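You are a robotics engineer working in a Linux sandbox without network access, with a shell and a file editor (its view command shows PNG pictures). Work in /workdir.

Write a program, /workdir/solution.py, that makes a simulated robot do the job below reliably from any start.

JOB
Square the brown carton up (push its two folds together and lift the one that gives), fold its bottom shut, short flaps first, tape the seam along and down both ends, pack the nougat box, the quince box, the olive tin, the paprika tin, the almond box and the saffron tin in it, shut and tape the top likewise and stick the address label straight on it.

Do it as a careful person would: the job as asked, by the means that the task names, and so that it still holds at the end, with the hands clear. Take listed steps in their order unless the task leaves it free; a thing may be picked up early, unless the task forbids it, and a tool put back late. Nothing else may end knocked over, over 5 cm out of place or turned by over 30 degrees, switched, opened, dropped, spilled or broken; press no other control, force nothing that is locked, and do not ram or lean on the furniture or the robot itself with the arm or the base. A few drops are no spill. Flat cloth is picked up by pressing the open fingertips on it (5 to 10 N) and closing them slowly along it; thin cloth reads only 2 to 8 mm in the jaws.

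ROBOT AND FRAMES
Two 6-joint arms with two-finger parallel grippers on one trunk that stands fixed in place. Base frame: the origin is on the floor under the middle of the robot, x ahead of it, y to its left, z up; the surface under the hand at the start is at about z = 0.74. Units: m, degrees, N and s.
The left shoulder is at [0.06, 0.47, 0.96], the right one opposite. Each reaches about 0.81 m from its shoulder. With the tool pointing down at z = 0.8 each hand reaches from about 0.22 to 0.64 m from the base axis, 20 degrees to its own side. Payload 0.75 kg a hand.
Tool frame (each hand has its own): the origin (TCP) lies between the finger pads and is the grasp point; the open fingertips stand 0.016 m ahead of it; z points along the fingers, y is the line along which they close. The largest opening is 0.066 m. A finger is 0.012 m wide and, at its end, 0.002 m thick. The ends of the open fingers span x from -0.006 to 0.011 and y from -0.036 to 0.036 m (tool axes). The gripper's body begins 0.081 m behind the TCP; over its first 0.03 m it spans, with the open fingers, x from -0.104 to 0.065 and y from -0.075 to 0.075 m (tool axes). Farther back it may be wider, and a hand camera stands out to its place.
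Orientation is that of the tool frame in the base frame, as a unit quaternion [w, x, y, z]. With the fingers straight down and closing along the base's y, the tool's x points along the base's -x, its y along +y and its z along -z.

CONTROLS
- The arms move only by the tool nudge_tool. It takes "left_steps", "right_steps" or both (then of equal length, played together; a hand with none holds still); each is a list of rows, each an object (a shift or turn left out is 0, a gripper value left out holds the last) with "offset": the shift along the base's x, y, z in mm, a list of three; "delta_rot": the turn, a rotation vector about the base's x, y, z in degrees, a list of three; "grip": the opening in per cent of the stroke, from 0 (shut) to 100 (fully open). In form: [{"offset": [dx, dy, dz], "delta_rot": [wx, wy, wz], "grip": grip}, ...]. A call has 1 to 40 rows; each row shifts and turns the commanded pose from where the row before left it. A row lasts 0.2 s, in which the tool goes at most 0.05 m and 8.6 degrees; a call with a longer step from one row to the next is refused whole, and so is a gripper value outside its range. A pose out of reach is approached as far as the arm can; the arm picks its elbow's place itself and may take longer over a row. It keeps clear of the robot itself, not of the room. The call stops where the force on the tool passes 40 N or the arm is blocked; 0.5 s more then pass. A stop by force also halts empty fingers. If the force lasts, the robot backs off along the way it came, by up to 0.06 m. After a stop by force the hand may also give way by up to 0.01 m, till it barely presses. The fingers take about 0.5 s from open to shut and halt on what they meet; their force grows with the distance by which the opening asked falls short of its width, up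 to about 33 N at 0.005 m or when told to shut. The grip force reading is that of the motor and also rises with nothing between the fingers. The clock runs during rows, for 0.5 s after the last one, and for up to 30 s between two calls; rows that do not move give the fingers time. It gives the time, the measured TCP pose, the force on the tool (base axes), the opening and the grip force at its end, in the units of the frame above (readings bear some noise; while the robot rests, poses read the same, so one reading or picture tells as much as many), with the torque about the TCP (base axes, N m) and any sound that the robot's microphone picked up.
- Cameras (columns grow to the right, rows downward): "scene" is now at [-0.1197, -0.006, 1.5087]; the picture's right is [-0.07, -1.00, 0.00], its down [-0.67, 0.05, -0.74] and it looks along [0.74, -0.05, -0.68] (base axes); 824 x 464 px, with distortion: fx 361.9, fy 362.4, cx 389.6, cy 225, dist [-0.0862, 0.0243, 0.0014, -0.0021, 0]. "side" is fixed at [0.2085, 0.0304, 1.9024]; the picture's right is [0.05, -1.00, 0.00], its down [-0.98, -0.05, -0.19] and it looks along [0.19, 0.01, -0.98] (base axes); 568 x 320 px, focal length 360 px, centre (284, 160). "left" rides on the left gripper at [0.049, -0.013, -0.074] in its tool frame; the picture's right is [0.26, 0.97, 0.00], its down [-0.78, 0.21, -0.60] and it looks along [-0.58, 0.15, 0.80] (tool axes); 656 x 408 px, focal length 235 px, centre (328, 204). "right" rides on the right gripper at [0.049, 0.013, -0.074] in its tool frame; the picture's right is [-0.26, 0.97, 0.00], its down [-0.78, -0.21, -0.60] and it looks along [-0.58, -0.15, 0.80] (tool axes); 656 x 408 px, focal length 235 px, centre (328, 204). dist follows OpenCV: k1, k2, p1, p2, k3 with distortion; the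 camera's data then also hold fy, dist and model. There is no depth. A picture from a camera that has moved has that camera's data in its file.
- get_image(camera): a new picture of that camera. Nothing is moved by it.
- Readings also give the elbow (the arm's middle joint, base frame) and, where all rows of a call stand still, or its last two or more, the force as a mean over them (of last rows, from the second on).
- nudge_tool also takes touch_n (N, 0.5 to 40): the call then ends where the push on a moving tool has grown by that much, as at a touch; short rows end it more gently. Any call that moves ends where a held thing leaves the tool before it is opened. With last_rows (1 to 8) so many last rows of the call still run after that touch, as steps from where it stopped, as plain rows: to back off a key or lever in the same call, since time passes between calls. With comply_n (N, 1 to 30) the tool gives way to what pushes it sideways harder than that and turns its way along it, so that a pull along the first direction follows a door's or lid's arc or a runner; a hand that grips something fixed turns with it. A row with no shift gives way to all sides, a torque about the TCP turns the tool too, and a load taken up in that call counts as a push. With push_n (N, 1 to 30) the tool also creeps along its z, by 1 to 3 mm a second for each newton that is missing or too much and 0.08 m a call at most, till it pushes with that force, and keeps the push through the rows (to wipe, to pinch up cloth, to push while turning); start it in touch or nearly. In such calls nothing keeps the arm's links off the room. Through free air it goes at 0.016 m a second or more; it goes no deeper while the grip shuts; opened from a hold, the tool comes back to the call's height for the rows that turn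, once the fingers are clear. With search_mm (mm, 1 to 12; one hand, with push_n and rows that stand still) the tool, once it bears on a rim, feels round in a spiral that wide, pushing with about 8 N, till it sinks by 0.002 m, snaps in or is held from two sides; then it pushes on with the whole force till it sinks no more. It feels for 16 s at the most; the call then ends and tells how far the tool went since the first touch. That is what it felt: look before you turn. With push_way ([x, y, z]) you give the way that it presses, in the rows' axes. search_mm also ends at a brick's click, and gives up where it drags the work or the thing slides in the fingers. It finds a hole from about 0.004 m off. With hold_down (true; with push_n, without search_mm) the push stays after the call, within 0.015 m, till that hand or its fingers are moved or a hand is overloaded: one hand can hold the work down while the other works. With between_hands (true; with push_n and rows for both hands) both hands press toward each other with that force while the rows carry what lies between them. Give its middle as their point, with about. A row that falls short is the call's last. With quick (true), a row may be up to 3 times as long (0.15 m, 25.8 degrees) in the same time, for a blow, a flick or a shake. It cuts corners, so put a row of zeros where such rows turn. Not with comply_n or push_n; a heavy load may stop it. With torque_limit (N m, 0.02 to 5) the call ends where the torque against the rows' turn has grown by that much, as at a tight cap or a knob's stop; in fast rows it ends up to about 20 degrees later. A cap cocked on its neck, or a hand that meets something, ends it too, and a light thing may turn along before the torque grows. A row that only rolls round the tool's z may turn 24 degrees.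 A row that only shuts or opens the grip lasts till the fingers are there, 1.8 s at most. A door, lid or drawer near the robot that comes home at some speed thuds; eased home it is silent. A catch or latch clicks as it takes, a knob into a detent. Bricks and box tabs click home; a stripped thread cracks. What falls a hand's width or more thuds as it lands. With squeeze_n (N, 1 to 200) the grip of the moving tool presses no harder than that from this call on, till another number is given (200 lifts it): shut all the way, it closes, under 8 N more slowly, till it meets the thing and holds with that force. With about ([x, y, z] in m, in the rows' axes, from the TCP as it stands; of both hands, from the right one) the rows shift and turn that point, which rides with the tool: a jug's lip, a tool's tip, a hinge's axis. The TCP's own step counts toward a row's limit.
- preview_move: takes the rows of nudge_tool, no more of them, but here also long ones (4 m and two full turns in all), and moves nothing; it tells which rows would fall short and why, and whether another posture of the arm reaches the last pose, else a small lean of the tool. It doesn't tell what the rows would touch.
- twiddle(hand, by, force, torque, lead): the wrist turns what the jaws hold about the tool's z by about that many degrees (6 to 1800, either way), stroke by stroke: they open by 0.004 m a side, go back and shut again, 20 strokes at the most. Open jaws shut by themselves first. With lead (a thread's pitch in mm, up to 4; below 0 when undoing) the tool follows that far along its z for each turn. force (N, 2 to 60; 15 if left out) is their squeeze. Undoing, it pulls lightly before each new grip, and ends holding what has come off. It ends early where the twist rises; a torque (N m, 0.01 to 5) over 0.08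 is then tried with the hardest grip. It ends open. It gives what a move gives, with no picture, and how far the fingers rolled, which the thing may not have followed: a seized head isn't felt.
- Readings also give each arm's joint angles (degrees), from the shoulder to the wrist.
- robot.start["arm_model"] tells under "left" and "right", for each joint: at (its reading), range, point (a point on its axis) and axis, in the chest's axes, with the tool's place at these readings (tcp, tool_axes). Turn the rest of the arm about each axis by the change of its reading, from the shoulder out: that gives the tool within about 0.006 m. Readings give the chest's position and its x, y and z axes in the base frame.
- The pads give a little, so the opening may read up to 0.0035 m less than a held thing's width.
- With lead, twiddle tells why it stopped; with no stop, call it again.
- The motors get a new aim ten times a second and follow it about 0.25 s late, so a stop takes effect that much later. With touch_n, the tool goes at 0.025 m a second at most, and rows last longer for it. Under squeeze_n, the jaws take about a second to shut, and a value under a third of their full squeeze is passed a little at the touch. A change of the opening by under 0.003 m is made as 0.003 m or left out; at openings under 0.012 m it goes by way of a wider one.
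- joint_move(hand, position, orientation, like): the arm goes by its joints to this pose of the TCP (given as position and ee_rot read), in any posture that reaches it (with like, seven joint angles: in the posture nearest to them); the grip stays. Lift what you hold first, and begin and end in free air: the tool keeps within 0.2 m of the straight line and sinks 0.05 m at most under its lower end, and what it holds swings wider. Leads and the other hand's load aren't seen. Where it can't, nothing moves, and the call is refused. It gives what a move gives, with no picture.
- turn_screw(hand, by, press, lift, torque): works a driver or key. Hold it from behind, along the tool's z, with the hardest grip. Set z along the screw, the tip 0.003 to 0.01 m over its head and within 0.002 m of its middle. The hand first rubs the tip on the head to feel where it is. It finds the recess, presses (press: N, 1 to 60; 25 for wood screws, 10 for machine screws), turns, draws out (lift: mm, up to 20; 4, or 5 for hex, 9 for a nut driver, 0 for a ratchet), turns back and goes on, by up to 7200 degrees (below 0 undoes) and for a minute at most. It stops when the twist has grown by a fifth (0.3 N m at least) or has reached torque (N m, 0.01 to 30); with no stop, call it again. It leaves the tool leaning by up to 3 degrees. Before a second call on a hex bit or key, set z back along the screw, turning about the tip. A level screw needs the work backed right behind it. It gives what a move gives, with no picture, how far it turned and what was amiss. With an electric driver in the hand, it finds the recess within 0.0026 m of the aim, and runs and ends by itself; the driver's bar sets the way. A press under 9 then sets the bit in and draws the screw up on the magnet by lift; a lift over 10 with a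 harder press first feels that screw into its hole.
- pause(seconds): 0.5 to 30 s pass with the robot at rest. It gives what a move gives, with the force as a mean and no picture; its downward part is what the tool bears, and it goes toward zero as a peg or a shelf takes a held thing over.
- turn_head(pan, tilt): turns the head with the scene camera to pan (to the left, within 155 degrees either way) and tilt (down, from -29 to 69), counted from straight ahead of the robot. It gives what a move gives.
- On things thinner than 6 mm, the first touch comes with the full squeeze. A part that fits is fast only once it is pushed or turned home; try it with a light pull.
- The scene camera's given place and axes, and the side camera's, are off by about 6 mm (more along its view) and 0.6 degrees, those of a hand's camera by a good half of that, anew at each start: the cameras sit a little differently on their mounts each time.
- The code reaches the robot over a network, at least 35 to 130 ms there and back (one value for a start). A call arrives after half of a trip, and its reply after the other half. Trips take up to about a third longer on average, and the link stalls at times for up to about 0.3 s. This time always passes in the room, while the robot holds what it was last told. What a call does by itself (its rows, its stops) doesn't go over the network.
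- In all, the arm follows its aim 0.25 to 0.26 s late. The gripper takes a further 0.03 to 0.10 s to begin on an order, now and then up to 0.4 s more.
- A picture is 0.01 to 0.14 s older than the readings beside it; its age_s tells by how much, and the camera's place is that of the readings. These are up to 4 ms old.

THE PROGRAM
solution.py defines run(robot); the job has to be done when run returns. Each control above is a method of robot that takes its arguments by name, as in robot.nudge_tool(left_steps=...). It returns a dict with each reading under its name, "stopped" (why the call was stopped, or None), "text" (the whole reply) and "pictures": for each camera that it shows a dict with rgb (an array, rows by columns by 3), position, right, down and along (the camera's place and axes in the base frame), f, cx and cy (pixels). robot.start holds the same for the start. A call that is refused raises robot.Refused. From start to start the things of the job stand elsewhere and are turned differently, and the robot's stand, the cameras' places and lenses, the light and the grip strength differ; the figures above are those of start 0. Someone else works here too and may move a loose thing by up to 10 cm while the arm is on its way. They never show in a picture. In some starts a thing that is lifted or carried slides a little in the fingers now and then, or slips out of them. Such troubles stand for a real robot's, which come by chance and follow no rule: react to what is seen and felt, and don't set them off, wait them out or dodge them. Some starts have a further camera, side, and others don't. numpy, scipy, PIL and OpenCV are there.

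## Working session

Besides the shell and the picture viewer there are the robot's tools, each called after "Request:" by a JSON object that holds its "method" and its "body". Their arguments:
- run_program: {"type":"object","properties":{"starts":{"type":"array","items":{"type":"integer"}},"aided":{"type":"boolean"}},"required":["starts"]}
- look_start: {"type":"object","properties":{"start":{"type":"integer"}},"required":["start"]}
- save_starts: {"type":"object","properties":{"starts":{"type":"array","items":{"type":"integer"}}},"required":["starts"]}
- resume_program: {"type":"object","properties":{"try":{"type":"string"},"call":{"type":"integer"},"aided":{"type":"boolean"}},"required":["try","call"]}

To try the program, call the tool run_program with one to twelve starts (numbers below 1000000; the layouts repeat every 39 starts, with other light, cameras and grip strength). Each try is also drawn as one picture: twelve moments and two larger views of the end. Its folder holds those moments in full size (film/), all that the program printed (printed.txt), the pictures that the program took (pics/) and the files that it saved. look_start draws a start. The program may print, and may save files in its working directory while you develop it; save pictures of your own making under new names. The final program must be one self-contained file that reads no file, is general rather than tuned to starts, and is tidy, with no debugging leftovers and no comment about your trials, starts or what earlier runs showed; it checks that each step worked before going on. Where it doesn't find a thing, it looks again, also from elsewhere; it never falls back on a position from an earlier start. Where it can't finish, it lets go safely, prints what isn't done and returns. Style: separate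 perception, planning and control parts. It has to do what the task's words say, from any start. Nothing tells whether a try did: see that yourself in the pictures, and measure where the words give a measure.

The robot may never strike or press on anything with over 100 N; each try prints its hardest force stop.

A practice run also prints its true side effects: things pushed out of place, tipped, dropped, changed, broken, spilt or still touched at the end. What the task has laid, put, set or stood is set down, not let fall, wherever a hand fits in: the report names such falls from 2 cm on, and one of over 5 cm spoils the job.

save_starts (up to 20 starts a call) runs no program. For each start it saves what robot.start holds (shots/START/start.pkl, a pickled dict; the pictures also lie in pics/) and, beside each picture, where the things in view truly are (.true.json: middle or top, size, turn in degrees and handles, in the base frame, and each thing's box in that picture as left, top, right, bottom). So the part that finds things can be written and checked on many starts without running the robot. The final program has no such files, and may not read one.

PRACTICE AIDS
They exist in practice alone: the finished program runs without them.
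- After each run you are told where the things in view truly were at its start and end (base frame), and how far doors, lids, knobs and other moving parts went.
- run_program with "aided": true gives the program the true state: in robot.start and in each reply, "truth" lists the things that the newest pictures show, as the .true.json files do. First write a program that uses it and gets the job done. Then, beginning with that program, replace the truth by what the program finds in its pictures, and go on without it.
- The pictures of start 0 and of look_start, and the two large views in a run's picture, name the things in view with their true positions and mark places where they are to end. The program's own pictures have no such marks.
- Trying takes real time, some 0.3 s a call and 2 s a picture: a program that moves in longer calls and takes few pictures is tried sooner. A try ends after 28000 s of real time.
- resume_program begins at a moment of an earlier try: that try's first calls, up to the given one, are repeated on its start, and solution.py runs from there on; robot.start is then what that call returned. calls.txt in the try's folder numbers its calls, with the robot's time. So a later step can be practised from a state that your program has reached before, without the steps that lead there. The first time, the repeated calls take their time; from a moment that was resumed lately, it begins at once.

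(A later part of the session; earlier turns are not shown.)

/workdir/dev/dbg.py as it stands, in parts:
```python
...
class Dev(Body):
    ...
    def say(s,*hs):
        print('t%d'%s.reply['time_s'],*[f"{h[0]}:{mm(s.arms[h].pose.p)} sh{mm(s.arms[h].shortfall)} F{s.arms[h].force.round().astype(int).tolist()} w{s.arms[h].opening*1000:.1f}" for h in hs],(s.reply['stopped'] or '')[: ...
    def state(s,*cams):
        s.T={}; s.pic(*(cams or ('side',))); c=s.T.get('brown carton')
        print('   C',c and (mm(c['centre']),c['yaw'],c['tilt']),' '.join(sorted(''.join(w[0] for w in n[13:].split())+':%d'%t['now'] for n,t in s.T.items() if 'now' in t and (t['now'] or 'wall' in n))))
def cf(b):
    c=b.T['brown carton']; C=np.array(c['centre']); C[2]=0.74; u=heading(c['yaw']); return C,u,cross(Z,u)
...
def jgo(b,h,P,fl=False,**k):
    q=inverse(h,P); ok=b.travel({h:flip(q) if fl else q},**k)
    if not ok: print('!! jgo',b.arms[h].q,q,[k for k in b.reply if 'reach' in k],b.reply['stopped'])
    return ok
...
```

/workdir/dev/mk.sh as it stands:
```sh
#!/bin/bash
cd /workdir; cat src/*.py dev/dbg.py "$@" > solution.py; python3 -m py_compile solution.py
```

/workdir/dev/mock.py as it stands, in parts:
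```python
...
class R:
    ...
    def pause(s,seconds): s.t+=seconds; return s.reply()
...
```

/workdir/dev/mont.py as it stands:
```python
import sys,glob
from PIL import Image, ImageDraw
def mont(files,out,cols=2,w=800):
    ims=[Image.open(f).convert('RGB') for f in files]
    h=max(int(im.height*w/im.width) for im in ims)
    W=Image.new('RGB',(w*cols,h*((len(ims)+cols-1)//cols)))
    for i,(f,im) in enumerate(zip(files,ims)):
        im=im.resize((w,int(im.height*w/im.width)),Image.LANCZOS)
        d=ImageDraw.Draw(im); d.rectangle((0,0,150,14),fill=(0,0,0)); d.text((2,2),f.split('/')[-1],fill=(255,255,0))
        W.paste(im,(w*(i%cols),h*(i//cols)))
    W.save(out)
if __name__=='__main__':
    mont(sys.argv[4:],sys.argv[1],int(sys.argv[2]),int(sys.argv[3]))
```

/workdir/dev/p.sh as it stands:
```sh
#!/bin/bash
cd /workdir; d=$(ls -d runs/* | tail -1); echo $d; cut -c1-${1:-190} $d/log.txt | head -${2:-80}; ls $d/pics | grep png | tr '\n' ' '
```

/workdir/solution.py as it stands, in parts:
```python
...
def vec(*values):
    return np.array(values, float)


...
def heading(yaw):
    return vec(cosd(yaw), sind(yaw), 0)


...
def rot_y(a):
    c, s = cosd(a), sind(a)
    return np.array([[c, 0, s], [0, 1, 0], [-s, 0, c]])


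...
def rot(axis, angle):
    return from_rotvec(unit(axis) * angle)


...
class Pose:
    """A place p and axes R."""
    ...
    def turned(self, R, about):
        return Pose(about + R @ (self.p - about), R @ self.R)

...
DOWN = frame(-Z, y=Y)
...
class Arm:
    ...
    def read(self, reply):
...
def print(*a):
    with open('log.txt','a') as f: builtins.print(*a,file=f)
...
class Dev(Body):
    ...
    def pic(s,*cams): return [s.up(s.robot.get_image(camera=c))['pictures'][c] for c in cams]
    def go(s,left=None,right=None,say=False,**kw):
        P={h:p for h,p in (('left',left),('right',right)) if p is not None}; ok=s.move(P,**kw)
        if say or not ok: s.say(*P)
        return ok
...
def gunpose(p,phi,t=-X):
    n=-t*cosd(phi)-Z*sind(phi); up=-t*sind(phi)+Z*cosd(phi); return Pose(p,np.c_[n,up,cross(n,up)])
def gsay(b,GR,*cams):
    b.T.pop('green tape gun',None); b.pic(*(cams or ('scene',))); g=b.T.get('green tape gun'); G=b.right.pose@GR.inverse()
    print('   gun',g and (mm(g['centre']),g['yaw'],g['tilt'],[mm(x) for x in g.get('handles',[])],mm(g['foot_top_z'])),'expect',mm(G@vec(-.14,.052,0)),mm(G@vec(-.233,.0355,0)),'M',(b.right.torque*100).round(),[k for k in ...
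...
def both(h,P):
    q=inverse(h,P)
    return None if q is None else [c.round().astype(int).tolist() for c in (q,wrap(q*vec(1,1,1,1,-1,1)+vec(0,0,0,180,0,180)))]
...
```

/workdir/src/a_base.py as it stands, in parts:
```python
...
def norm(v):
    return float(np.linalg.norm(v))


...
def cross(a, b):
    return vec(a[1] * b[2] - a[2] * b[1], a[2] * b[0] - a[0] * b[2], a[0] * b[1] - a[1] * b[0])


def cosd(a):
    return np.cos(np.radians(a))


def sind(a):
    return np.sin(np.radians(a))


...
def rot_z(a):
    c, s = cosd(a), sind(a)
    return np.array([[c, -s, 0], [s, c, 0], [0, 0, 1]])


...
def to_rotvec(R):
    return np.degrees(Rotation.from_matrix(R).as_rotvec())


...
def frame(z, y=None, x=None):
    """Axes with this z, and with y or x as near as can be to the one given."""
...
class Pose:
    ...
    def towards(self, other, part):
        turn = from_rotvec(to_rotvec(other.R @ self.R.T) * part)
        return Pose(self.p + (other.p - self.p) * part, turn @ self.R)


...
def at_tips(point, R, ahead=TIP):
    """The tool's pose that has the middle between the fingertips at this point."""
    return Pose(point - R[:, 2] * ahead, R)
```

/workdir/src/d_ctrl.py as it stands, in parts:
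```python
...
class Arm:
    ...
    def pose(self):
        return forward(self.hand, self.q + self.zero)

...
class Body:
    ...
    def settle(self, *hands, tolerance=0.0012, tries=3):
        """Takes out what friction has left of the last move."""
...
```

View /workdir/tmp/a.png

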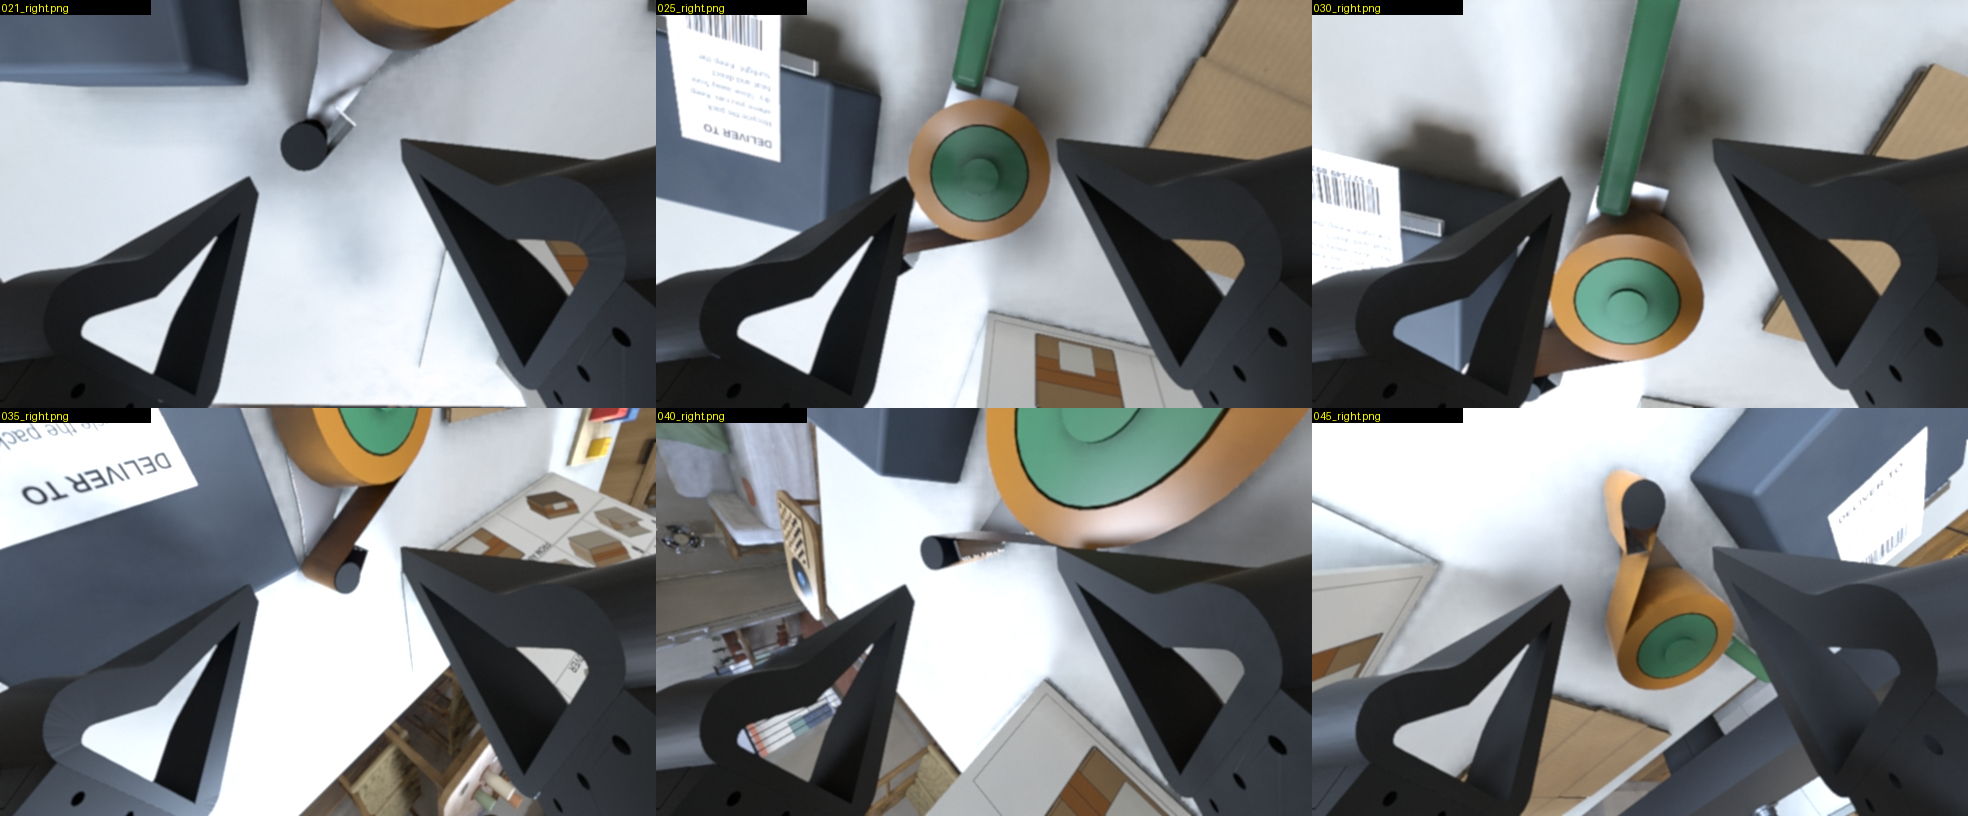

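```bash
cd /workdir; sed -n 20,30p runs/031_start17/calls.txt | tr '\n' ';'; cat > tmp/e.py <<'E'
def run(robot):
    b=Dev(robot); x,z,beta=-.038,-.004,42; GR=Pose(vec(x-.14,.0355,z),rot_y(-beta)@DOWN)
    p=vec(.48,-.02,.7645); t=heading(197)
    def G(p,phi,lean=0): return gunpose(p,phi,t).turned(rot(t,lean),p)@GR
    b.go(right=G(p+Z*.03,60),free=False,say=True)
    for dz in (.0,-.012):
        b.go(right=G(p+Z*dz,60),free=False,say=True)
    for lean in (-6,0,6,0):
        b.go(right=G(p-Z*.012,60,lean),free=False,turn=1.5,say=True); gsay(b,GR,'scene')
    b.pic('left')
    b.go(right=G(p-Z*.012+t*.05,60),free=False,step=.005,say=True); b.pic('left')
    b.go(right=G(p-Z*.025+t*.05,60),free=False,step=.005,say=True)
    b.go(right=G(p-Z*.025+t*.1,60),free=False,step=.005,say=True); gsay(b,GR,'scene','left')
    b.go(right=G(p+Z*.03+t*.1,60),free=False,step=.005,say=True); gsay(b,GR,'scene','left')
E
dev/mk.sh tmp/e.py; python3 - <<'E'
exec(open('/workdir/solution.py').read().split('def run(')[0]); print=builtins.print
GR=Pose(vec(-.178,.0355,-.004),rot_y(-42)@DOWN)
for phi in (45,60,75,90): print([both('right',gunpose(vec(.48,-.02,.7645)+heading(197)*s,phi,heading(197))@GR)[0] for s in (0,.1)])
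E
```

```text
20 28.8 s get_image;21 33.2 s nudge_tool;22 34.4 s nudge_tool;23 34.4 s get_image;24 34.5 s get_image;25 35.5 s nudge_tool;26 36.3 s nudge_tool;27 37.1 s nudge_tool;28 37.9 s nudge_tool;29 38.0 s get_image;30 38.1 s get_image;[[43, 20, 114, 112, 30, -5], [51, 9, 133, 135, 30, -24]]
[[39, 25, 96, 71, 37, 46], [45, 11, 118, 86, 30, 33]]
[[36, 37, 71, 53, 55, 77], [40, 20, 99, 61, 45, 67]]
[[33, 62, 22, 46, 82, 105], [36, 33, 77, 52, 63, 87]]
```

Request:
{"method": "resume_program", "body": {"try": "031_start17", "call": 22, "aided": true}}

```text
start 17: the program ran to its end; ended at 53 s after 21 calls; force stops 0; side effects: pc gun is still touched; parcel left is still touched; picture: runs/032_start17/film.png
truly, at the start (base frame, m): brown carton middle [0.406, 0.068, 0.742], turned -90.0 degrees; nougat box middle [0.415, 0.449, 0.762], turned 79.0 degrees; brown carton inside top [0.363, 0.068, 0.813], turned -90.0 degrees; quince box middle [0.484, 0.383, 0.767], turned 79.0 degrees; olive tin middle [0.503, 0.485, 0.765], turned 79.0 degrees; paprika tin middle [0.56, 0.358, 0.77], turned 79.0 degrees; almond box middle [0.582, 0.469, 0.768], turned 79.0 degrees; saffron tin middle [0.634, 0.401, 0.762], turned 79.0 degrees; address label middle [0.437, -0.415, 0.815], turned -90.0 degrees; brown carton back bottom flap middle [0.322, -0.072, 0.751], turned to 0.0 degrees (shut 90.0, open 0.0); brown carton front bottom flap middle [0.322, 0.068, 0.742], turned to 0.0 degrees (shut 90.0, open 0.0); brown carton left bottom flap middle [0.326, 0.103, 0.748], turned to 0.0 degrees (shut 90.0, open 0.0); brown carton back wall middle [0.405, -0.072, 0.751], turned to 178.0 degrees (shut 90.0, open 0.0); brown carton left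 wall middle [0.406, 0.103, 0.748], turned to 2.0 degrees (shut 90.0, open 0.0); goods board middle [0.513, 0.43, 0.745], turned 79.0 degrees; brown carton back top flap middle [0.489, -0.072, 0.751], turned to 0.0 degrees (shut 90.0, open 0.0)
truly, at the end (base frame, m): nougat box middle [0.415, 0.449, 0.762], turned 79.0 degrees; brown carton inside top [0.355, 0.132, 0.813], turned -94.0 degrees; quince box middle [0.484, 0.383, 0.767], turned 79.0 degrees; olive tin middle [0.503, 0.485, 0.765], turned 79.0 degrees; paprika tin middle [0.56, 0.358, 0.77], turned 79.0 degrees; almond box middle [0.582, 0.469, 0.768], turned 79.0 degrees; saffron tin middle [0.634, 0.401, 0.762], turned 79.0 degrees; address label middle [0.437, -0.415, 0.815], turned -90.0 degrees; brown carton left wall middle [0.399, 0.164, 0.748], turned to 2.0 degrees (shut 90.0, open 0.0); green tape gun middle [0.362, -0.07, 0.935], turned -18.0 degrees; brown carton front top flap middle [0.481, 0.123, 0.742], turned to 0.0 degrees (shut 90.0, open 0.0); brown carton left top flap middle [0.479, 0.159, 0.748], turned to 0.3 degrees (shut 90.0, open 0.0); brown carton front bottom flap middle [0.313, 0.134, 0.742], turned to 0.0 degrees (shut 90.0, open 0.0); brown carton left bottom flap middle [0.319, 0.169, 0.748], turned to 0.0 degrees (shut 90.0, open 0.0); brown carton back wall middle [0.388, -0.011, 0.751], turned to 178.0 degrees (shut 90.0, open 0.0); brown carton back top flap middle [0.471, -0.016, 0.75], turned to 0.5 degrees (shut 90.0, open 0.0)
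truly, parts that move: brown carton back bottom flap turns from 90 (shut) to 0 (open) degrees: 0 at the start, 0 to 0 on the way, 0 at the end; brown carton front bottom flap turns from 90 (shut) to 0 (open) degrees: 0 at the start, 0 to 0 on the way, 0 at the end; brown carton left bottom flap turns from 90 (shut) to 0 (open) degrees: 0 at the start, 0 to 0 on the way, 0 at the end; brown carton back wall turns from 90 (shut) to 0 (open) degrees: 178 at the start, 178 to 178 on the way, 178 at the end; brown carton left wall turns from 90 (shut) to 0 (open) degrees: 2 at the start, 2 to 2 on the way, 2 at the end; brown carton back top flap turns from 90 (shut) to 0 (open) degrees: 0 at the start, 0 to 0.6 on the way, 0.5 at the end; brown carton right wall turns from 90 (shut) to 0 (open) degrees: 2 at the start, 2 to 2 on the way, 2 at the end; brown carton left top flap turns from 90 (shut) to 0 (open) degrees: 0 at the start, 0 to 0.4 on the way, 0.3 at the end
```

```bash
cd /workdir; dev/p.sh 170 | grep -v '^\['; d=$(ls -d runs/* | tail -1)/pics; python3 dev/mont.py tmp/a.png 2 700 $(ls $d/*left.png | tail -4) 
```

```text
runs/032_start17
t35 r:[423, -36, 957] sh[0, 2, 10] F[-4, -3, -4] w21.8  
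t36 r:[426, -33, 938] sh[-3, 0, -2] F[-1, -1, 3] w21.8  
t37 r:[428, -32, 936] sh[-5, -2, -12] F[0, 0, 9] w21.8  
t38 r:[432, -48, 937] sh[-3, -3, -13] F[1, 2, 9] w21.8  
   gun ([467, -41, 910], 19.0, 93, [[405, -61, 979]], [746, 1074]) expect [465, -38, 913] [406, -66, 982] M [ 11. -65.   2.] []
t40 r:[426, -32, 936] sh[-3, -1, -12] F[1, 1, 2] w21.8  
   gun ([462, -28, 910], 10.0, 87, [[398, -42, 979]], [746, 1074]) expect [460, -26, 913] [399, -46, 983] M [ 22. -30.  14.] []
t41 r:[420, -12, 934] sh[-2, -4, -11] F[-2, -2, 7] w21.8  
   gun ([457, -11, 909], 0.0, 80, [[390, -17, 977]], [744, 1074]) expect [454, -8, 911] [392, -21, 981] M [  0. -40.   3.] []
t43 r:[425, -33, 936] sh[-2, -1, -11] F[4, 4, 3] w21.8  
   gun ([461, -29, 910], 9.0, 86, [[397, -41, 979]], [746, 1074]) expect [458, -26, 912] [398, -46, 982] M [ 23. -45.   4.] []
t45 r:[381, -49, 937] sh[-6, 1, -12] F[3, 2, 4] w21.8  
t47 r:[375, -42, 925] sh[0, -6, -14] F[0, 1, 10] w23.4  
t49 r:[333, -62, 921] sh[-5, -1, -10] F[3, 2, 4] w23.4  
   gun ([370, -64, 903], -6.0, 74, [[296, -63, 963]], [743, 1064]) expect [367, -55, 898] [306, -75, 968] M [  0. -69.   7.] []
t52 r:[326, -64, 959] sh[1, 1, 8] F[2, 1, -6] w21.8  
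   gun ([362, -70, 935], -18.0, 73, [[298, -59, 1004]], [770, 1101]) expect [359, -58, 933] [302, -75, 1007] M [-1. 19.  3.] []
036_scene.png 038_scene.png 040_scene.png 042_scene.png 043_left.png 045_left.png 049_scene.png 050_left.png 052_scene.png 053_left.png 
```

View /workdir/tmp/a.png

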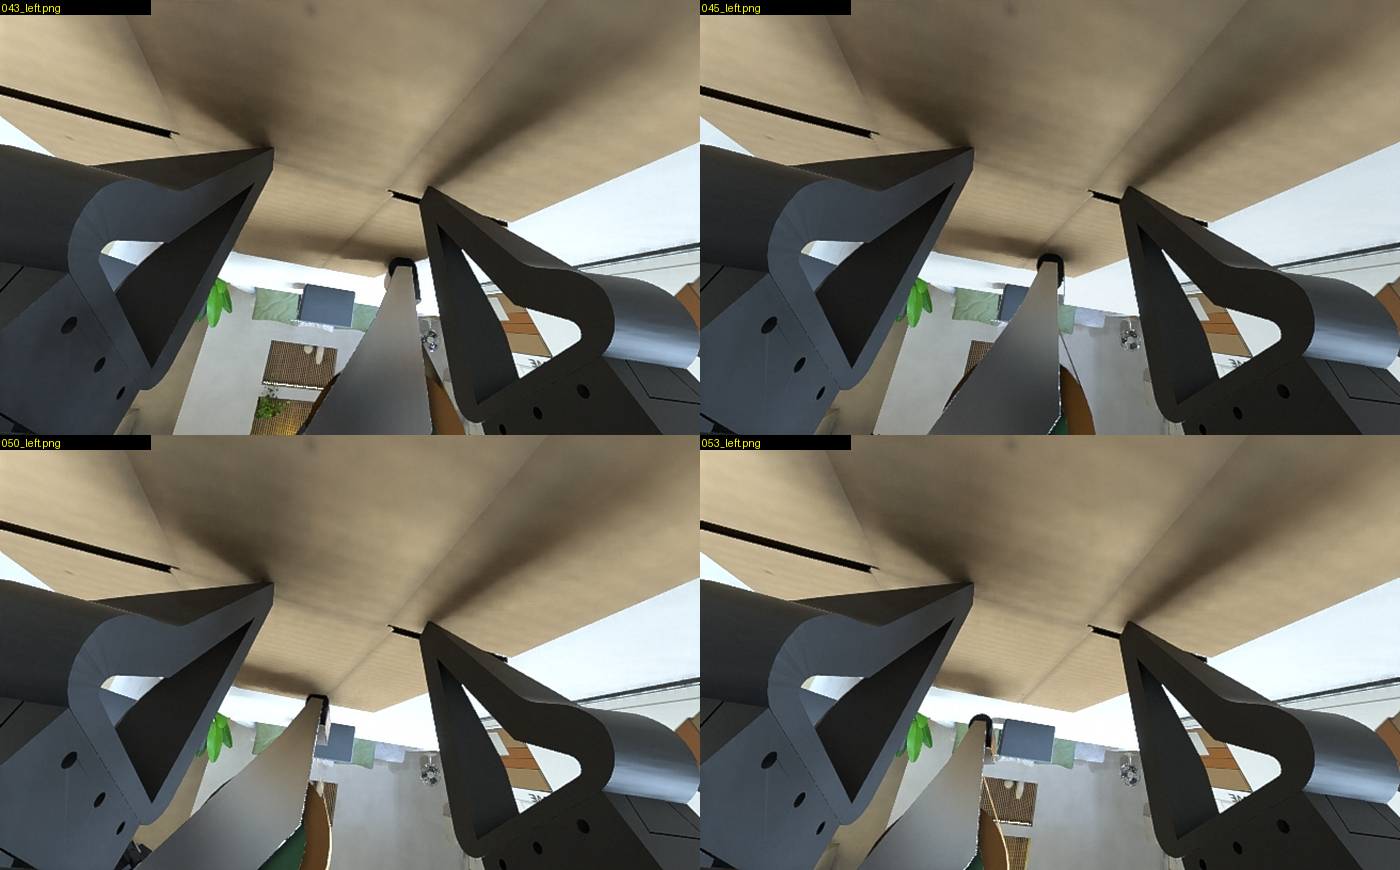

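```bash
cd /workdir; sed -n '/^def run/,$p' runs/021_start17/solution.py; sed -n '/^def run/,$p' runs/022_start17/solution.py; cut -c1-150 runs/022_start17/log.txt | head -24;  sed -n '/^def run/,$p' runs/019_start17/solution.py
```

```text
def run(robot):
    b=Dev(robot); b.state(); C,u,v=cf(b)
    RL=frame(-Z*cosd(17)+u*sind(17),y=v)
    RR=frame(-Z*cosd(20)-u*sind(20),y=-v)
    print(RL[:,0]@u,RR[:,0]@u)
    b.go(b.left.goal+Z*0.03,b.right.goal+Z*0.05)
    L=at_tips(C-u*0.118+Z*0.0035,RL); Rr=at_tips(C+u*0.260+Z*0.0075,RR)
    b.go(L+Z*0.03,Rr+Z*0.04,grip={'right':0.066}); b.go(L+Z*0.003,Rr+Z*0.003); b.go(L,Rr); b.settle('right'); b.say(*HANDS)
    L=L+u*0.010; Rr=Rr-u*0.010
    b.go(L,Rr,step=0.005,free=False,say=True); b.state('side','right')
    for i in range(3):
        L=L+u*0.005; Rr=Rr-u*0.005+Z*0.001-v*0.002
        ok=b.go(L,Rr,step=0.004,free=False,say=True); kplog(b,*HANDS)
    b.state('side','right')
    for i in range(8):
        L=L+u*0.002; Rr=Rr-u*0.002+Z*0.005-v*0.002
        ok=b.go(L,Rr,step=0.004,free=False,say=True); b.state(); kplog(b,*HANDS)
        if not ok: break
    b.pic('scene','left','right')
def run(robot):
    b=Dev(robot); b.state(); C,u,v=cf(b)
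    RR=b.right.pose.R; p0=b.right.pose.p; L=b.left.pose
    arc=lambda th: 0.14*(u*cosd(th)+Z*sind(th))
    def to(th,pre=0.0,**k): return b.go(right=Pose(p0+arc(th)-arc(17)-u*pre,RR),step=0.006,free=False,**k)
    b.go(left=L-u*0.005,free=False)
    for th in (25,35,45,55): to(th,-0.01,say=True); b.state()
    b.go(right=b.right.goal+u*0.05-Z*0.0,step=0.006,free=False,say=True); b.state()
    robot.pause(seconds=5); b.state(); robot.pause(seconds=20); b.state('side','scene')
   C ([393, 133, 744], -94.0, 1) bw:178 lw:2 rw:2
t34 r:[376, -116, 797] sh[-3, -5, -10] F[2, -6, -1] w66.0  
   C ([394, 134, 752], -94.0, 6) bw:178 lw:2 rw:2
t36 r:[380, -103, 821] sh[-5, -6, -13] F[-1, -11, 1] w66.0  
   C ([394, 134, 742], -94.0, 0) bw:153 lw:26 rw:26
t38 r:[385, -88, 846] sh[-9, -5, -20] F[-1, -13, 5] w66.0  
   C ([396, 134, 742], -93.0, 0) bw:141 lw:38 rw:38
t40 r:[387, -67, 867] sh[-10, -8, -25] F[-5, -17, 14] w66.0  
   C ([396, 134, 742], -93.0, 0) bw:128 lw:51 rw:51
t42 r:[367, -102, 858] sh[7, -22, -16] F[2, 3, 0] w66.0  
   C ([392, 123, 742], -93.0, 0) bw:164 lw:15 rbf:0 rw:15
   C ([392, 123, 742], -93.0, 0) bw:164 lw:15 rbf:0 rw:15
   C ([392, 122, 742], -94.0, 0) bw:164 lw:15 rbf:0 rw:15
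def run(robot):
    b=Dev(robot); C,u,v=cf(b)
    b.go(Pose([.33,.3,1.0],DOWN),Pose([.33,-.3,1.0],DOWN))
    R=frame(-Z*cosd(10)+u*sind(10),y=-u)
    P=at_tips(C+u*0.0+Z*0.009,R)
    b.go(P+Z*0.05); b.go(P+Z*0.01); b.go(P-Z*0.009,free=False,say=True)
    b.go(P-Z*0.009-u*0.075-v*0.015,free=False,say=True,step=0.015); b.go(b.left.goal+Z*0.09); 
    b.go(Pose([.33,.3,0.95],DOWN)); b.state('side','left'); C,u,v=cf(b)
    RL=frame(-Z*cosd(15)+u*sind(15),y=v)
    RR=frame(-Z*cosd(35)-u*sind(35),x=-v); o=RR[:,1]*0.016*np.sign(RR[2,1])
    L=at_tips(C-u*0.118+Z*0.003,RL); Rr=at_tips(C+u*0.262+Z*0.002+o,RR)
    b.go(L+Z*0.05,Rr+Z*0.05,grip={'right':0.032}); b.go(L+Z*0.008,Rr+Z*0.008,say=True)
    b.state('side')
    for i in range(6): b.go(L+Z*(0.005-i*0.002),Rr+Z*(0.005-i*0.002),say=True,free=False)
    b.pic('left','right')
```

```bash
cd /workdir; cat > tmp/steps.py <<'E'

def pop_open(b,C,u):
    v=cross(Z,u)
    RL=frame(-Z*cosd(17)+u*sind(17),y=v); RR=frame(-Z*cosd(20)-u*sind(20),y=-v)
    L=at_tips(C-u*0.118+Z*0.0035,RL); R=at_tips(C+u*0.260+Z*0.0075,RR)
    b.go(L+Z*0.08,R+Z*0.08,grip={'right':0.066,'left':.066}); b.go([L+Z*0.02,L+Z*0.003],[R+Z*0.02,R+Z*0.003]); b.go(L,R); b.settle('right','left')
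    b.go(L+u*0.010,R-u*0.010,step=0.005,free=False,say=True)
    d0=norm(b.left.pose.p-b.right.pose.p)
    b.go(L+u*0.022,R-u*0.026+Z*.003,step=0.004,free=False,say=True)
    d0=norm(b.left.pose.p-b.right.pose.p); R0=b.right.pose.p; L0=b.left.pose.p
    for i in range(1,9):
        b.go(L+u*(0.022+.002*i),R-u*(0.026+.003*i)+Z*(.003+.01*i),step=0.004,free=False,say=True); d=norm(b.left.pose.p-b.right.pose.p); print(round((d0-d)*1000,1))
        if d0-d>.006: break
    b.state()
    arc=lambda th: 0.14*(u*(cosd(th)-1)+Z*(sind(th)-sind(2)))
    for th,lead in ((35,.018),(45,.012),(55,.008),(62,.007)):
        b.go(Pose(L0+u*lead,RL),Pose(R0+arc(th)-u*lead,RR),step=.006,free=False,say=True); b.state()
    b.go(b.left.goal-u*.01,[Pose(R0+arc(th)+u*d,RR) for th,d in ((50,0),(40,.005),(30,.01),(25,.02))],step=.008,free=False,say=True)
    b.go(b.left.goal+Z*.1-u*.01,b.right.goal+Z*.05,free=True); b.state()
E
cat > tmp/e.py <<'E'
def run(robot):
    b=Dev(robot); b.state(); C,u,v=cf(b); pop_open(b,C,u); b.pic('scene')
E
dev/mk.sh tmp/steps.py tmp/e.py; python3 dev/mock.py 17 "dict(centre=[.392,.134,.742],yaw=-94)" | tail -1
```

```text
mock ok 15 calls 23 s []
```

Request:
{"method": "resume_program", "body": {"try": "019_start17", "call": 10, "aided": true}}

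```text
start 17: the program ran to its end; ended at 45 s after 28 calls; force stops 0; side effects: none; picture: runs/033_start17/film.png
truly, at the start (base frame, m): brown carton middle [0.406, 0.068, 0.742], turned -90.0 degrees; nougat box middle [0.415, 0.449, 0.762], turned 79.0 degrees; brown carton inside top [0.363, 0.068, 0.813], turned -90.0 degrees; quince box middle [0.484, 0.383, 0.767], turned 79.0 degrees; olive tin middle [0.503, 0.485, 0.765], turned 79.0 degrees; paprika tin middle [0.56, 0.358, 0.77], turned 79.0 degrees; almond box middle [0.582, 0.469, 0.768], turned 79.0 degrees; saffron tin middle [0.634, 0.401, 0.762], turned 79.0 degrees; address label middle [0.437, -0.415, 0.815], turned -90.0 degrees; brown carton back bottom flap middle [0.322, -0.072, 0.751], turned to 0.0 degrees (shut 90.0, open 0.0); brown carton front bottom flap middle [0.322, 0.068, 0.742], turned to 0.0 degrees (shut 90.0, open 0.0); brown carton left bottom flap middle [0.326, 0.103, 0.748], turned to 0.0 degrees (shut 90.0, open 0.0); brown carton back wall middle [0.405, -0.072, 0.751], turned to 178.0 degrees (shut 90.0, open 0.0); brown carton left wall middle [0.406, 0.103, 0.748], turned to 2.0 degrees (shut 90.0, open 0.0); goods board middle [0.513, 0.43, 0.745], turned 79.0 degrees; brown carton back top flap middle [0.489, -0.072, 0.751], turned to 0.0 degrees (shut 90.0, open 0.0)
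truly, at the end (base frame, m): brown carton middle [0.395, 0.138, 0.742], turned -94.0 degrees; nougat box middle [0.415, 0.449, 0.762], turned 79.0 degrees; brown carton inside top [0.353, 0.141, 0.813], turned -94.0 degrees; quince box middle [0.484, 0.383, 0.767], turned 79.0 degrees; olive tin middle [0.503, 0.485, 0.765], turned 79.0 degrees; paprika tin middle [0.56, 0.358, 0.77], turned 79.0 degrees; almond box middle [0.582, 0.469, 0.768], turned 79.0 degrees; saffron tin middle [0.634, 0.401, 0.762], turned 79.0 degrees; address label middle [0.437, -0.415, 0.815], turned -90.0 degrees; brown carton left wall middle [0.398, 0.179, 0.772], turned to 21.9 degrees (shut 90.0, open 0.0); brown carton right wall middle [0.385, -0.032, 0.768], turned to 21.9 degrees (shut 90.0, open 0.0); brown carton left bottom flap middle [0.318, 0.184, 0.772], turned to 0.0 degrees (shut 90.0, open 0.0); brown carton left top flap middle [0.478, 0.174, 0.772], turned to 0.0 degrees (shut 90.0, open 0.0); brown carton back wall middle [0.387, 0.009, 0.798], turned to 158.1 degrees (shut 90.0, open 0.0); brown carton right top flap middle [0.464, -0.037, 0.768], turned to -0.0 degrees (shut 90.0, open 0.0); brown carton right bottom flap middle [0.305, -0.027, 0.768], turned to -0.0 degrees (shut 90.0, open 0.0)
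truly, parts that move: brown carton back bottom flap turns from 90 (shut) to 0 (open) degrees: 0 at the start, 0 to 0 on the way, 0 at the end; brown carton front bottom flap turns from 90 (shut) to 0 (open) degrees: 0 at the start, 0 to 0 on the way, 0 at the end; brown carton left bottom flap turns from 90 (shut) to 0 (open) degrees: 0 at the start, 0 to 0 on the way, 0 at the end; brown carton back wall turns from 90 (shut) to 0 (open) degrees: 178 at the start, 114.8 to 178 on the way, 158.1 at the end; brown carton left wall turns from 90 (shut) to 0 (open) degrees: 2 at the start, 2 to 65.2 on the way, 21.9 at the end; brown carton back top flap turns from 90 (shut) to 0 (open) degrees: 0 at the start, 0 to 0 on the way, 0 at the end; brown carton right wall turns from 90 (shut) to 0 (open) degrees: 2 at the start, 2 to 65.2 on the way, 21.9 at the end; brown carton left top flap turns from 90 (shut) to 0 (open) degrees: 0 at the start, 0 to 0 on the way, 0 at the end
```

```bash
cd /workdir; dev/p.sh 170; tail -3 $(ls -d runs/* | tail -1)/calls.txt
```

```text
runs/033_start17
   C ([392, 134, 742], -94.0, 0) bw:178 lw:2 rw:2
t25 l:[400, 247, 759] sh[0, -1, 0] F[-3, 1, 0] w66.0 r:[375, -119, 763] sh[-1, -2, -1] F[-2, -3, 1] w66.0  
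t26 l:[401, 246, 758] sh[-2, -11, 1] F[-5, 10, 6] w66.0 r:[381, -116, 763] sh[-6, 11, 3] F[-3, -11, 4] w66.0  
t28 l:[401, 246, 758] sh[-3, -13, 0] F[-6, 10, 8] w66.0 r:[382, -116, 771] sh[-7, 14, 5] F[0, -10, -2] w66.0  
-0.1
t29 l:[402, 246, 758] sh[-3, -15, 0] F[-8, 14, 12] w65.8 r:[384, -115, 781] sh[-9, 16, 5] F[0, -9, -2] w66.0  
-0.1
t30 l:[402, 246, 758] sh[-3, -17, 0] F[-9, 15, 11] w65.8 r:[386, -114, 789] sh[-10, 19, 6] F[0, -12, -3] w66.0  
0.2
t31 l:[403, 246, 758] sh[-5, -19, 1] F[-7, 15, 12] w65.8 r:[388, -110, 801] sh[-11, 18, 5] F[-1, -12, -1] w65.8  
3.1
t32 l:[404, 245, 758] sh[-6, -21, 1] F[-10, 18, 13] w64.7 r:[389, -107, 813] sh[-13, 17, 3] F[-1, -11, 0] w66.0  
5.4
t34 l:[404, 245, 759] sh[-6, -23, 0] F[-12, 18, 16] w64.5 r:[390, -101, 825] sh[-13, 15, 0] F[0, -10, 0] w66.0  
9.0
   C ([397, 133, 742], -94.0, 0) bw:151 lw:28 rw:28
t35 l:[404, 246, 758] sh[-4, -18, 0] F[-6, 10, 14] w64.5 r:[399, -94, 838] sh[-15, 21, 0] F[-6, -19, 8] w66.0  
   C ([399, 134, 742], -93.0, 0) bw:145 lw:34 rw:34
t37 l:[404, 245, 758] sh[-4, -11, 0] F[0, 3, 0] w65.5 r:[398, -73, 863] sh[-13, 10, -6] F[1, -5, 1] w65.8  
   C ([398, 133, 742], -93.0, 0) bw:131 lw:48 rw:48
t38 l:[404, 245, 758] sh[-4, -8, 0] F[4, 3, -2] w66.0 r:[397, -55, 876] sh[-11, 7, -4] F[-3, -9, 5] w66.0  
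   C ([398, 133, 742], -93.0, 0) bw:122 lw:57 rw:57
t39 l:[404, 246, 759] sh[-3, -7, 0] F[4, 2, -2] w66.0 r:[395, -40, 885] sh[-8, 5, -4] F[-2, -7, 4] w66.0  
   C ([398, 133, 742], -93.0, 0) bw:114 lw:65 rw:65
t43 l:[403, 250, 760] sh[-1, -1, -2] F[3, -1, -2] w66.0 r:[380, -122, 818] sh[0, -1, -1] F[3, 3, -2] w66.0  
   C ([395, 138, 742], -94.0, 0) bw:158 lw:21 rw:21
015_side.png 033_side.png 036_side.png 038_side.png 040_side.png 042_side.png 046_side.png 047_scene.png 36 45.0 s nudge_tool
37 45.1 s get_image
38 45.2 s get_image
```

```bash
cd /workdir; ls runs | tail -2; cat > tmp/e.py <<'E'
def run(robot):
    b=Dev(robot); b.state(); C,u,v=cf(b); th0=21.9
    RL=frame(-Z*cosd(42)+v*sind(42),x=-v)
    L=at_tips(C-v*0.100+u*0.01+Z*0.006,RL); RR=frame(-Z*cosd(20)-u*sind(20),y=-v)
    print(both('left',L))
    jgo(b,'left',L+Z*.16-v*.04); b.go([L+Z*.03-v*.03,L+Z*.006]); b.go(L-Z*.008,free=False,say=True); b.state('side','left')
    def tip(th,s=.14,out=.005): return at_tips(C+u*.105-v*.01+Z*.0035+s*(u*cosd(th)+Z*sind(th))+u*out+u*.008,RR)
    def path(a,e): return [tip(th,.14 if th<55 else .14-.02*min(1,(th-55)/30)) for th in np.linspace(a,e,8)]
    rest=th0
    for top in (90,110,130,145):
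        P=path(rest,top); b.go(right=[P[0]+u*.03+Z*.02,P[0]+u*.01]); b.go(right=[p-u*.008 for p in P],step=.012,free=False,say=True); b.state(); b.say('left')
        if top==110: b.pic('scene','left'); robot.pause(seconds=5)
        b.go(right=[p+u*.005 for p in path(top,max(20,top-75))],step=.015,free=False); b.go(right=b.right.goal+u*.03); b.state(); rest=[t['now'] for n,t in b.T.items() if n.endswith(('left wall','right wall'))][0]
    b.pic('scene','left')
E
dev/mk.sh tmp/steps.py tmp/e.py; python3 dev/mock.py 17 "dict(centre=[.395,.138,.742],yaw=-94)" | tail -1; sed -n 2p /tmp/mock/log.txt
```

```text
032_start17
033_start17
[[74, 33, 123, -81, 40, 142], [74, 33, 123, 99, -40, -38]]Traceback (most recent call last):
  File "/workdir/dev/mock.py", line 36, in <module>
    os.makedirs('/tmp/mock',exist_ok=True); os.chdir('/tmp/mock'); open('log.txt','w').close(); r=R(); S['run'](r); print('mock ok',r.n,'calls',round(r.t),'s', [l.strip()[:150] for l in open('log.txt') if l.startswith(('none','!!'))])
                                                                                                       ~~~~~~~~^^^
  File "/workdir/solution.py", line 466, in run
    P=path(rest,top); b.go(right=[P[0]+u*.03+Z*.02,P[0]+u*.01]); b.go(right=[p-u*.008 for p in P],step=.012,free=False,say=True); b.state(); b.say('left')
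                                                                 ~~~~^^^^^^^^^^^^^^^^^^^^^^^^^^^^^^^^^^^^^^^^^^^^^^^^^^^^^^^^^^^
  File "/workdir/solution.py", line 392, in go
    P={h:p for h,p in (('left',left),('right',right)) if p is not None}; ok=s.move(P,**kw)
                                                                            ~~~~~~^^^^^^^^
  File "/workdir/solution.py", line 326, in move
    return self.play({h: self.arms[h].joints_along(dense[h]) for h in paths}, grip, free, rest, **options)
                         ~~~~~~~~~~~~~~~~~~~~~~~~~^^^^^^^^^^
  File "/workdir/solution.py", line 267, in joints_along
    raise Failure(f"the {self.hand} arm does not reach {pose.p.round(3)}")
<run_path>.Failure: the right arm does not reach [0.4 0.1 0.8]
```

```bash
cd /workdir; python3 - <<'E'
s=open('tmp/e.py').read()
s=s.replace("+u*out+u*.008,RR)","+u*out+u*.008,frame(-Z*cosd(ta:=min(55,20+.4*(th-20)))-u*sind(ta),y=-v))")
open('tmp/e.py','w').write(s)
E
dev/mk.sh tmp/steps.py tmp/e.py; python3 dev/mock.py 17 "dict(centre=[.395,.138,.742],yaw=-94)" 2>&1| tail -1
```

```text
mock ok 20 calls 57 s []
```

Request:
{"method": "resume_program", "body": {"try": "033_start17", "call": 36, "aided": true}}

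```text
start 17: the program ran to its end; ended at 102 s after 35 calls; force stops 0; side effects: none; picture: runs/034_start17/film.png
truly, at the start (base frame, m): brown carton middle [0.406, 0.068, 0.742], turned -90.0 degrees; nougat box middle [0.415, 0.449, 0.762], turned 79.0 degrees; brown carton inside top [0.363, 0.068, 0.813], turned -90.0 degrees; quince box middle [0.484, 0.383, 0.767], turned 79.0 degrees; olive tin middle [0.503, 0.485, 0.765], turned 79.0 degrees; paprika tin middle [0.56, 0.358, 0.77], turned 79.0 degrees; almond box middle [0.582, 0.469, 0.768], turned 79.0 degrees; saffron tin middle [0.634, 0.401, 0.762], turned 79.0 degrees; address label middle [0.437, -0.415, 0.815], turned -90.0 degrees; brown carton back bottom flap middle [0.322, -0.072, 0.751], turned to 0.0 degrees (shut 90.0, open 0.0); brown carton front bottom flap middle [0.322, 0.068, 0.742], turned to 0.0 degrees (shut 90.0, open 0.0); brown carton left bottom flap middle [0.326, 0.103, 0.748], turned to 0.0 degrees (shut 90.0, open 0.0); brown carton back wall middle [0.405, -0.072, 0.751], turned to 178.0 degrees (shut 90.0, open 0.0); brown carton left wall middle [0.406, 0.103, 0.748], turned to 2.0 degrees (shut 90.0, open 0.0); goods board middle [0.513, 0.43, 0.745], turned 79.0 degrees; brown carton back top flap middle [0.489, -0.072, 0.751], turned to 0.0 degrees (shut 90.0, open 0.0)
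truly, at the end (base frame, m): brown carton middle [0.395, 0.138, 0.742], turned -94.0 degrees; nougat box middle [0.415, 0.449, 0.762], turned 79.0 degrees; brown carton inside top [0.353, 0.141, 0.813], turned -94.0 degrees; quince box middle [0.484, 0.383, 0.767], turned 79.0 degrees; olive tin middle [0.503, 0.485, 0.765], turned 79.0 degrees; paprika tin middle [0.56, 0.358, 0.77], turned 79.0 degrees; almond box middle [0.582, 0.469, 0.768], turned 79.0 degrees; saffron tin middle [0.634, 0.401, 0.762], turned 79.0 degrees; address label middle [0.437, -0.415, 0.815], turned -90.0 degrees; brown carton left bottom flap middle [0.318, 0.184, 0.771], turned to 0.0 degrees (shut 90.0, open 0.0); brown carton front bottom flap middle [0.312, 0.143, 0.742], turned to 0.2 degrees (shut 90.0, open 0.0); brown carton back wall middle [0.387, 0.008, 0.797], turned to 158.6 degrees (shut 90.0, open 0.0); brown carton right wall middle [0.385, -0.033, 0.768], turned to 21.5 degrees (shut 90.0, open 0.0); brown carton back bottom flap middle [0.303, 0.013, 0.797], turned to 0.0 degrees (shut 90.0, open 0.0); brown carton right bottom flap middle [0.305, -0.027, 0.767], turned to -0.0 degrees (shut 90.0, open 0.0); brown carton back top flap middle [0.471, 0.003, 0.797], turned to 0.0 degrees (shut 90.0, open 0.0)
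truly, parts that move: brown carton back bottom flap turns from 90 (shut) to 0 (open) degrees: 0 at the start, 0 to 0 on the way, 0 at the end; brown carton front bottom flap turns from 90 (shut) to 0 (open) degrees: 0 at the start, 0 to 0.2 on the way, 0.2 at the end; brown carton left bottom flap turns from 90 (shut) to 0 (open) degrees: 0 at the start, 0 to 0 on the way, 0 at the end; brown carton back wall turns from 90 (shut) to 0 (open) degrees: 178 at the start, 114.8 to 178 on the way, 158.6 at the end; brown carton left wall turns from 90 (shut) to 0 (open) degrees: 2 at the start, 2 to 65.2 on the way, 21.9 at the end; brown carton back top flap turns from 90 (shut) to 0 (open) degrees: 0 at the start, 0 to 0 on the way, 0 at the end; brown carton right wall turns from 90 (shut) to 0 (open) degrees: 2 at the start, 2 to 65.2 on the way, 21.5 at the end; brown carton left top flap turns from 90 (shut) to 0 (open) degrees: 0 at the start, 0 to 0 on the way, 0 at the end
```

```bash
cd /workdir; dev/p.sh 170; d=$(ls -d runs/* | tail -1)/pics; python3 dev/mont.py tmp/a.png 2 700 $(ls $d/*left.png $d/*scene.png | sort | tail -4)
```

```text
runs/034_start17
   C ([395, 138, 742], -94.0, 0) bw:158 lw:21 rw:21
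[[74, 33, 123, -81, 40, 142], [74, 33, 123, 99, -40, -38]]
t51 l:[251, 138, 821] sh[0, 0, 0] F[-2, -1, 1] w66.0  left hand out of reach, a 
t52 l:[251, 138, 820] sh[0, 0, 0] F[0, -1, 1] w66.0  left hand out of reach, a 
   C ([395, 138, 742], -94.0, 0) bw:158 fbf:0 rw:21
t57 r:[376, 17, 876] sh[1, 0, -2] F[-2, -2, 1] w66.0  
   C ([395, 138, 742], -94.0, 0) bw:158 fbf:0 rw:21
t57 l:[251, 139, 820] sh[0, -1, 1] F[0, 0, 1] w66.0  
   C ([395, 138, 742], -94.0, 0) fbf:0 rw:21
t68 r:[379, 59, 866] sh[1, -2, 0] F[-2, -2, 2] w66.0  
   C ([395, 138, 742], -94.0, 0) bw:158 fbf:0 rw:21
t68 l:[251, 140, 819] sh[0, -2, 2] F[0, 0, 1] w66.0  
   C ([395, 138, 742], -94.0, 0) bw:158 fbf:0 rw:21
t85 r:[381, 93, 846] sh[1, 0, -1] F[-3, -3, 1] w66.0  
   C ([395, 138, 742], -94.0, 0) bw:158 fbf:0 lw:21 rw:21
t85 l:[251, 141, 818] sh[-1, -3, 2] F[1, 0, 1] w66.0  
   C ([395, 138, 742], -94.0, 0) bw:158 fbf:0 rw:21
t97 r:[382, 114, 822] sh[1, 0, -1] F[-2, -4, 1] w66.0  
   C ([395, 138, 742], -94.0, 0) bw:158 fbf:0 lw:21
t97 l:[251, 141, 817] sh[0, -3, 3] F[-1, 1, 1] w66.0  
   C ([395, 138, 742], -94.0, 0) bw:158 fbf:0 rw:21
047_side.png 052_side.png 053_left.png 057_side.png 060_side.png 065_side.png 066_scene.png 067_left.png 072_side.png 077_side.png 080_side.png 085_side.png 088_side.png 089_scene.png 090_left.png 
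```

```bash
cd /workdir; cat > tmp/e.py <<'E'
import re
def run(robot):
    b=Dev(robot)
    for h,y in (('left',.14),('right',-.15),('left',.35)):
      for name,R in (('down',DOWN),('down-mount',DOWN@rot_z(170)),('t20',frame(-Z*cosd(20)+X*sind(20),x=-X)),('t42',frame(-Z*cosd(42)+X*sind(42),x=-X)),('t42up',frame(-Z*cosd(42)+X*sind(42),x=X+.1*Y)),('t70up',frame(-Z*cosd(70)+X*sind(70),x=X+.1*Y)),('t90y',frame(X,y=Z)),('side',frame(Y*(-1 if h=='left' else 1),y=X))):
        out=[]
        for z in (.76,.82,.88,.94):
            P=[b.arms[h].pose.towards(Pose(vec(.42,y,1.0),R),k/4) for k in range(5)]+[Pose(vec(.42-.01*i,y,z),R) for i in range(32)]
            rows=[{"offset": ((new.p - old.p) * 1000).tolist(), "delta_rot": to_rotvec(new.R @ old.R.T).tolist()} for old,new in zip(P,P[1:])]
            t=robot.preview_move(**{h+'_steps':rows})['text']; m=re.search(r'\(row (\d+): ([^;]*)',t)
            out.append((42-(int(m[1])-5),m[2][:28]) if m else None)
        print(h[0],y,name,[o and o[0] for o in out],{o[1] for o in out if o})
E
dev/mk.sh tmp/e.py
```

```text
(no output)
```

Request:
{"method": "run_program", "body": {"starts": [17], "aided": true}}

```text
start 17: the program ran to its end; ended at 8 s after 96 calls; force stops 0; side effects: none; picture: runs/035_start17/film.png
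truly, at the start (base frame, m): brown carton middle [0.406, 0.068, 0.742], turned -90.0 degrees; nougat box middle [0.415, 0.449, 0.762], turned 79.0 degrees; brown carton inside top [0.363, 0.068, 0.813], turned -90.0 degrees; quince box middle [0.484, 0.383, 0.767], turned 79.0 degrees; olive tin middle [0.503, 0.485, 0.765], turned 79.0 degrees; paprika tin middle [0.56, 0.358, 0.77], turned 79.0 degrees; almond box middle [0.582, 0.469, 0.768], turned 79.0 degrees; saffron tin middle [0.634, 0.401, 0.762], turned 79.0 degrees; address label middle [0.437, -0.415, 0.815], turned -90.0 degrees; brown carton back bottom flap middle [0.322, -0.072, 0.751], turned to 0.0 degrees (shut 90.0, open 0.0); brown carton front bottom flap middle [0.322, 0.068, 0.742], turned to 0.0 degrees (shut 90.0, open 0.0); brown carton left bottom flap middle [0.326, 0.103, 0.748], turned to 0.0 degrees (shut 90.0, open 0.0); brown carton back wall middle [0.405, -0.072, 0.751], turned to 178.0 degrees (shut 90.0, open 0.0); brown carton left wall middle [0.406, 0.103, 0.748], turned to 2.0 degrees (shut 90.0, open 0.0); goods board middle [0.513, 0.43, 0.745], turned 79.0 degrees; brown carton back top flap middle [0.489, -0.072, 0.751], turned to 0.0 degrees (shut 90.0, open 0.0)
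truly, at the end (base frame, m): brown carton middle [0.406, 0.068, 0.742], turned -90.0 degrees; nougat box middle [0.415, 0.449, 0.762], turned 79.0 degrees; brown carton inside top [0.363, 0.068, 0.813], turned -90.0 degrees; quince box middle [0.484, 0.383, 0.767], turned 79.0 degrees; olive tin middle [0.503, 0.485, 0.765], turned 79.0 degrees; paprika tin middle [0.56, 0.358, 0.77], turned 79.0 degrees; almond box middle [0.582, 0.469, 0.768], turned 79.0 degrees; saffron tin middle [0.634, 0.401, 0.762], turned 79.0 degrees; address label middle [0.437, -0.415, 0.815], turned -90.0 degrees; brown carton back bottom flap middle [0.322, -0.072, 0.751], turned to 0.0 degrees (shut 90.0, open 0.0); brown carton front bottom flap middle [0.322, 0.068, 0.742], turned to 0.0 degrees (shut 90.0, open 0.0); brown carton left bottom flap middle [0.326, 0.103, 0.748], turned to 0.0 degrees (shut 90.0, open 0.0); brown carton back wall middle [0.405, -0.072, 0.751], turned to 178.0 degrees (shut 90.0, open 0.0); brown carton left wall middle [0.406, 0.103, 0.748], turned to 2.0 degrees (shut 90.0, open 0.0); goods board middle [0.513, 0.43, 0.745], turned 79.0 degrees; brown carton back top flap middle [0.489, -0.072, 0.751], turned to 0.0 degrees (shut 90.0, open 0.0)
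truly, parts that move: brown carton back bottom flap turns from 90 (shut) to 0 (open) degrees: 0 at the start, 0 to 0 on the way, 0 at the end; brown carton front bottom flap turns from 90 (shut) to 0 (open) degrees: 0 at the start, 0 to 0 on the way, 0 at the end; brown carton left bottom flap turns from 90 (shut) to 0 (open) degrees: 0 at the start, 0 to 0 on the way, 0 at the end; brown carton back wall turns from 90 (shut) to 0 (open) degrees: 178 at the start, 178 to 178 on the way, 178 at the end; brown carton left wall turns from 90 (shut) to 0 (open) degrees: 2 at the start, 2 to 2 on the way, 2 at the end; brown carton back top flap turns from 90 (shut) to 0 (open) degrees: 0 at the start, 0 to 0 on the way, 0 at the end
```

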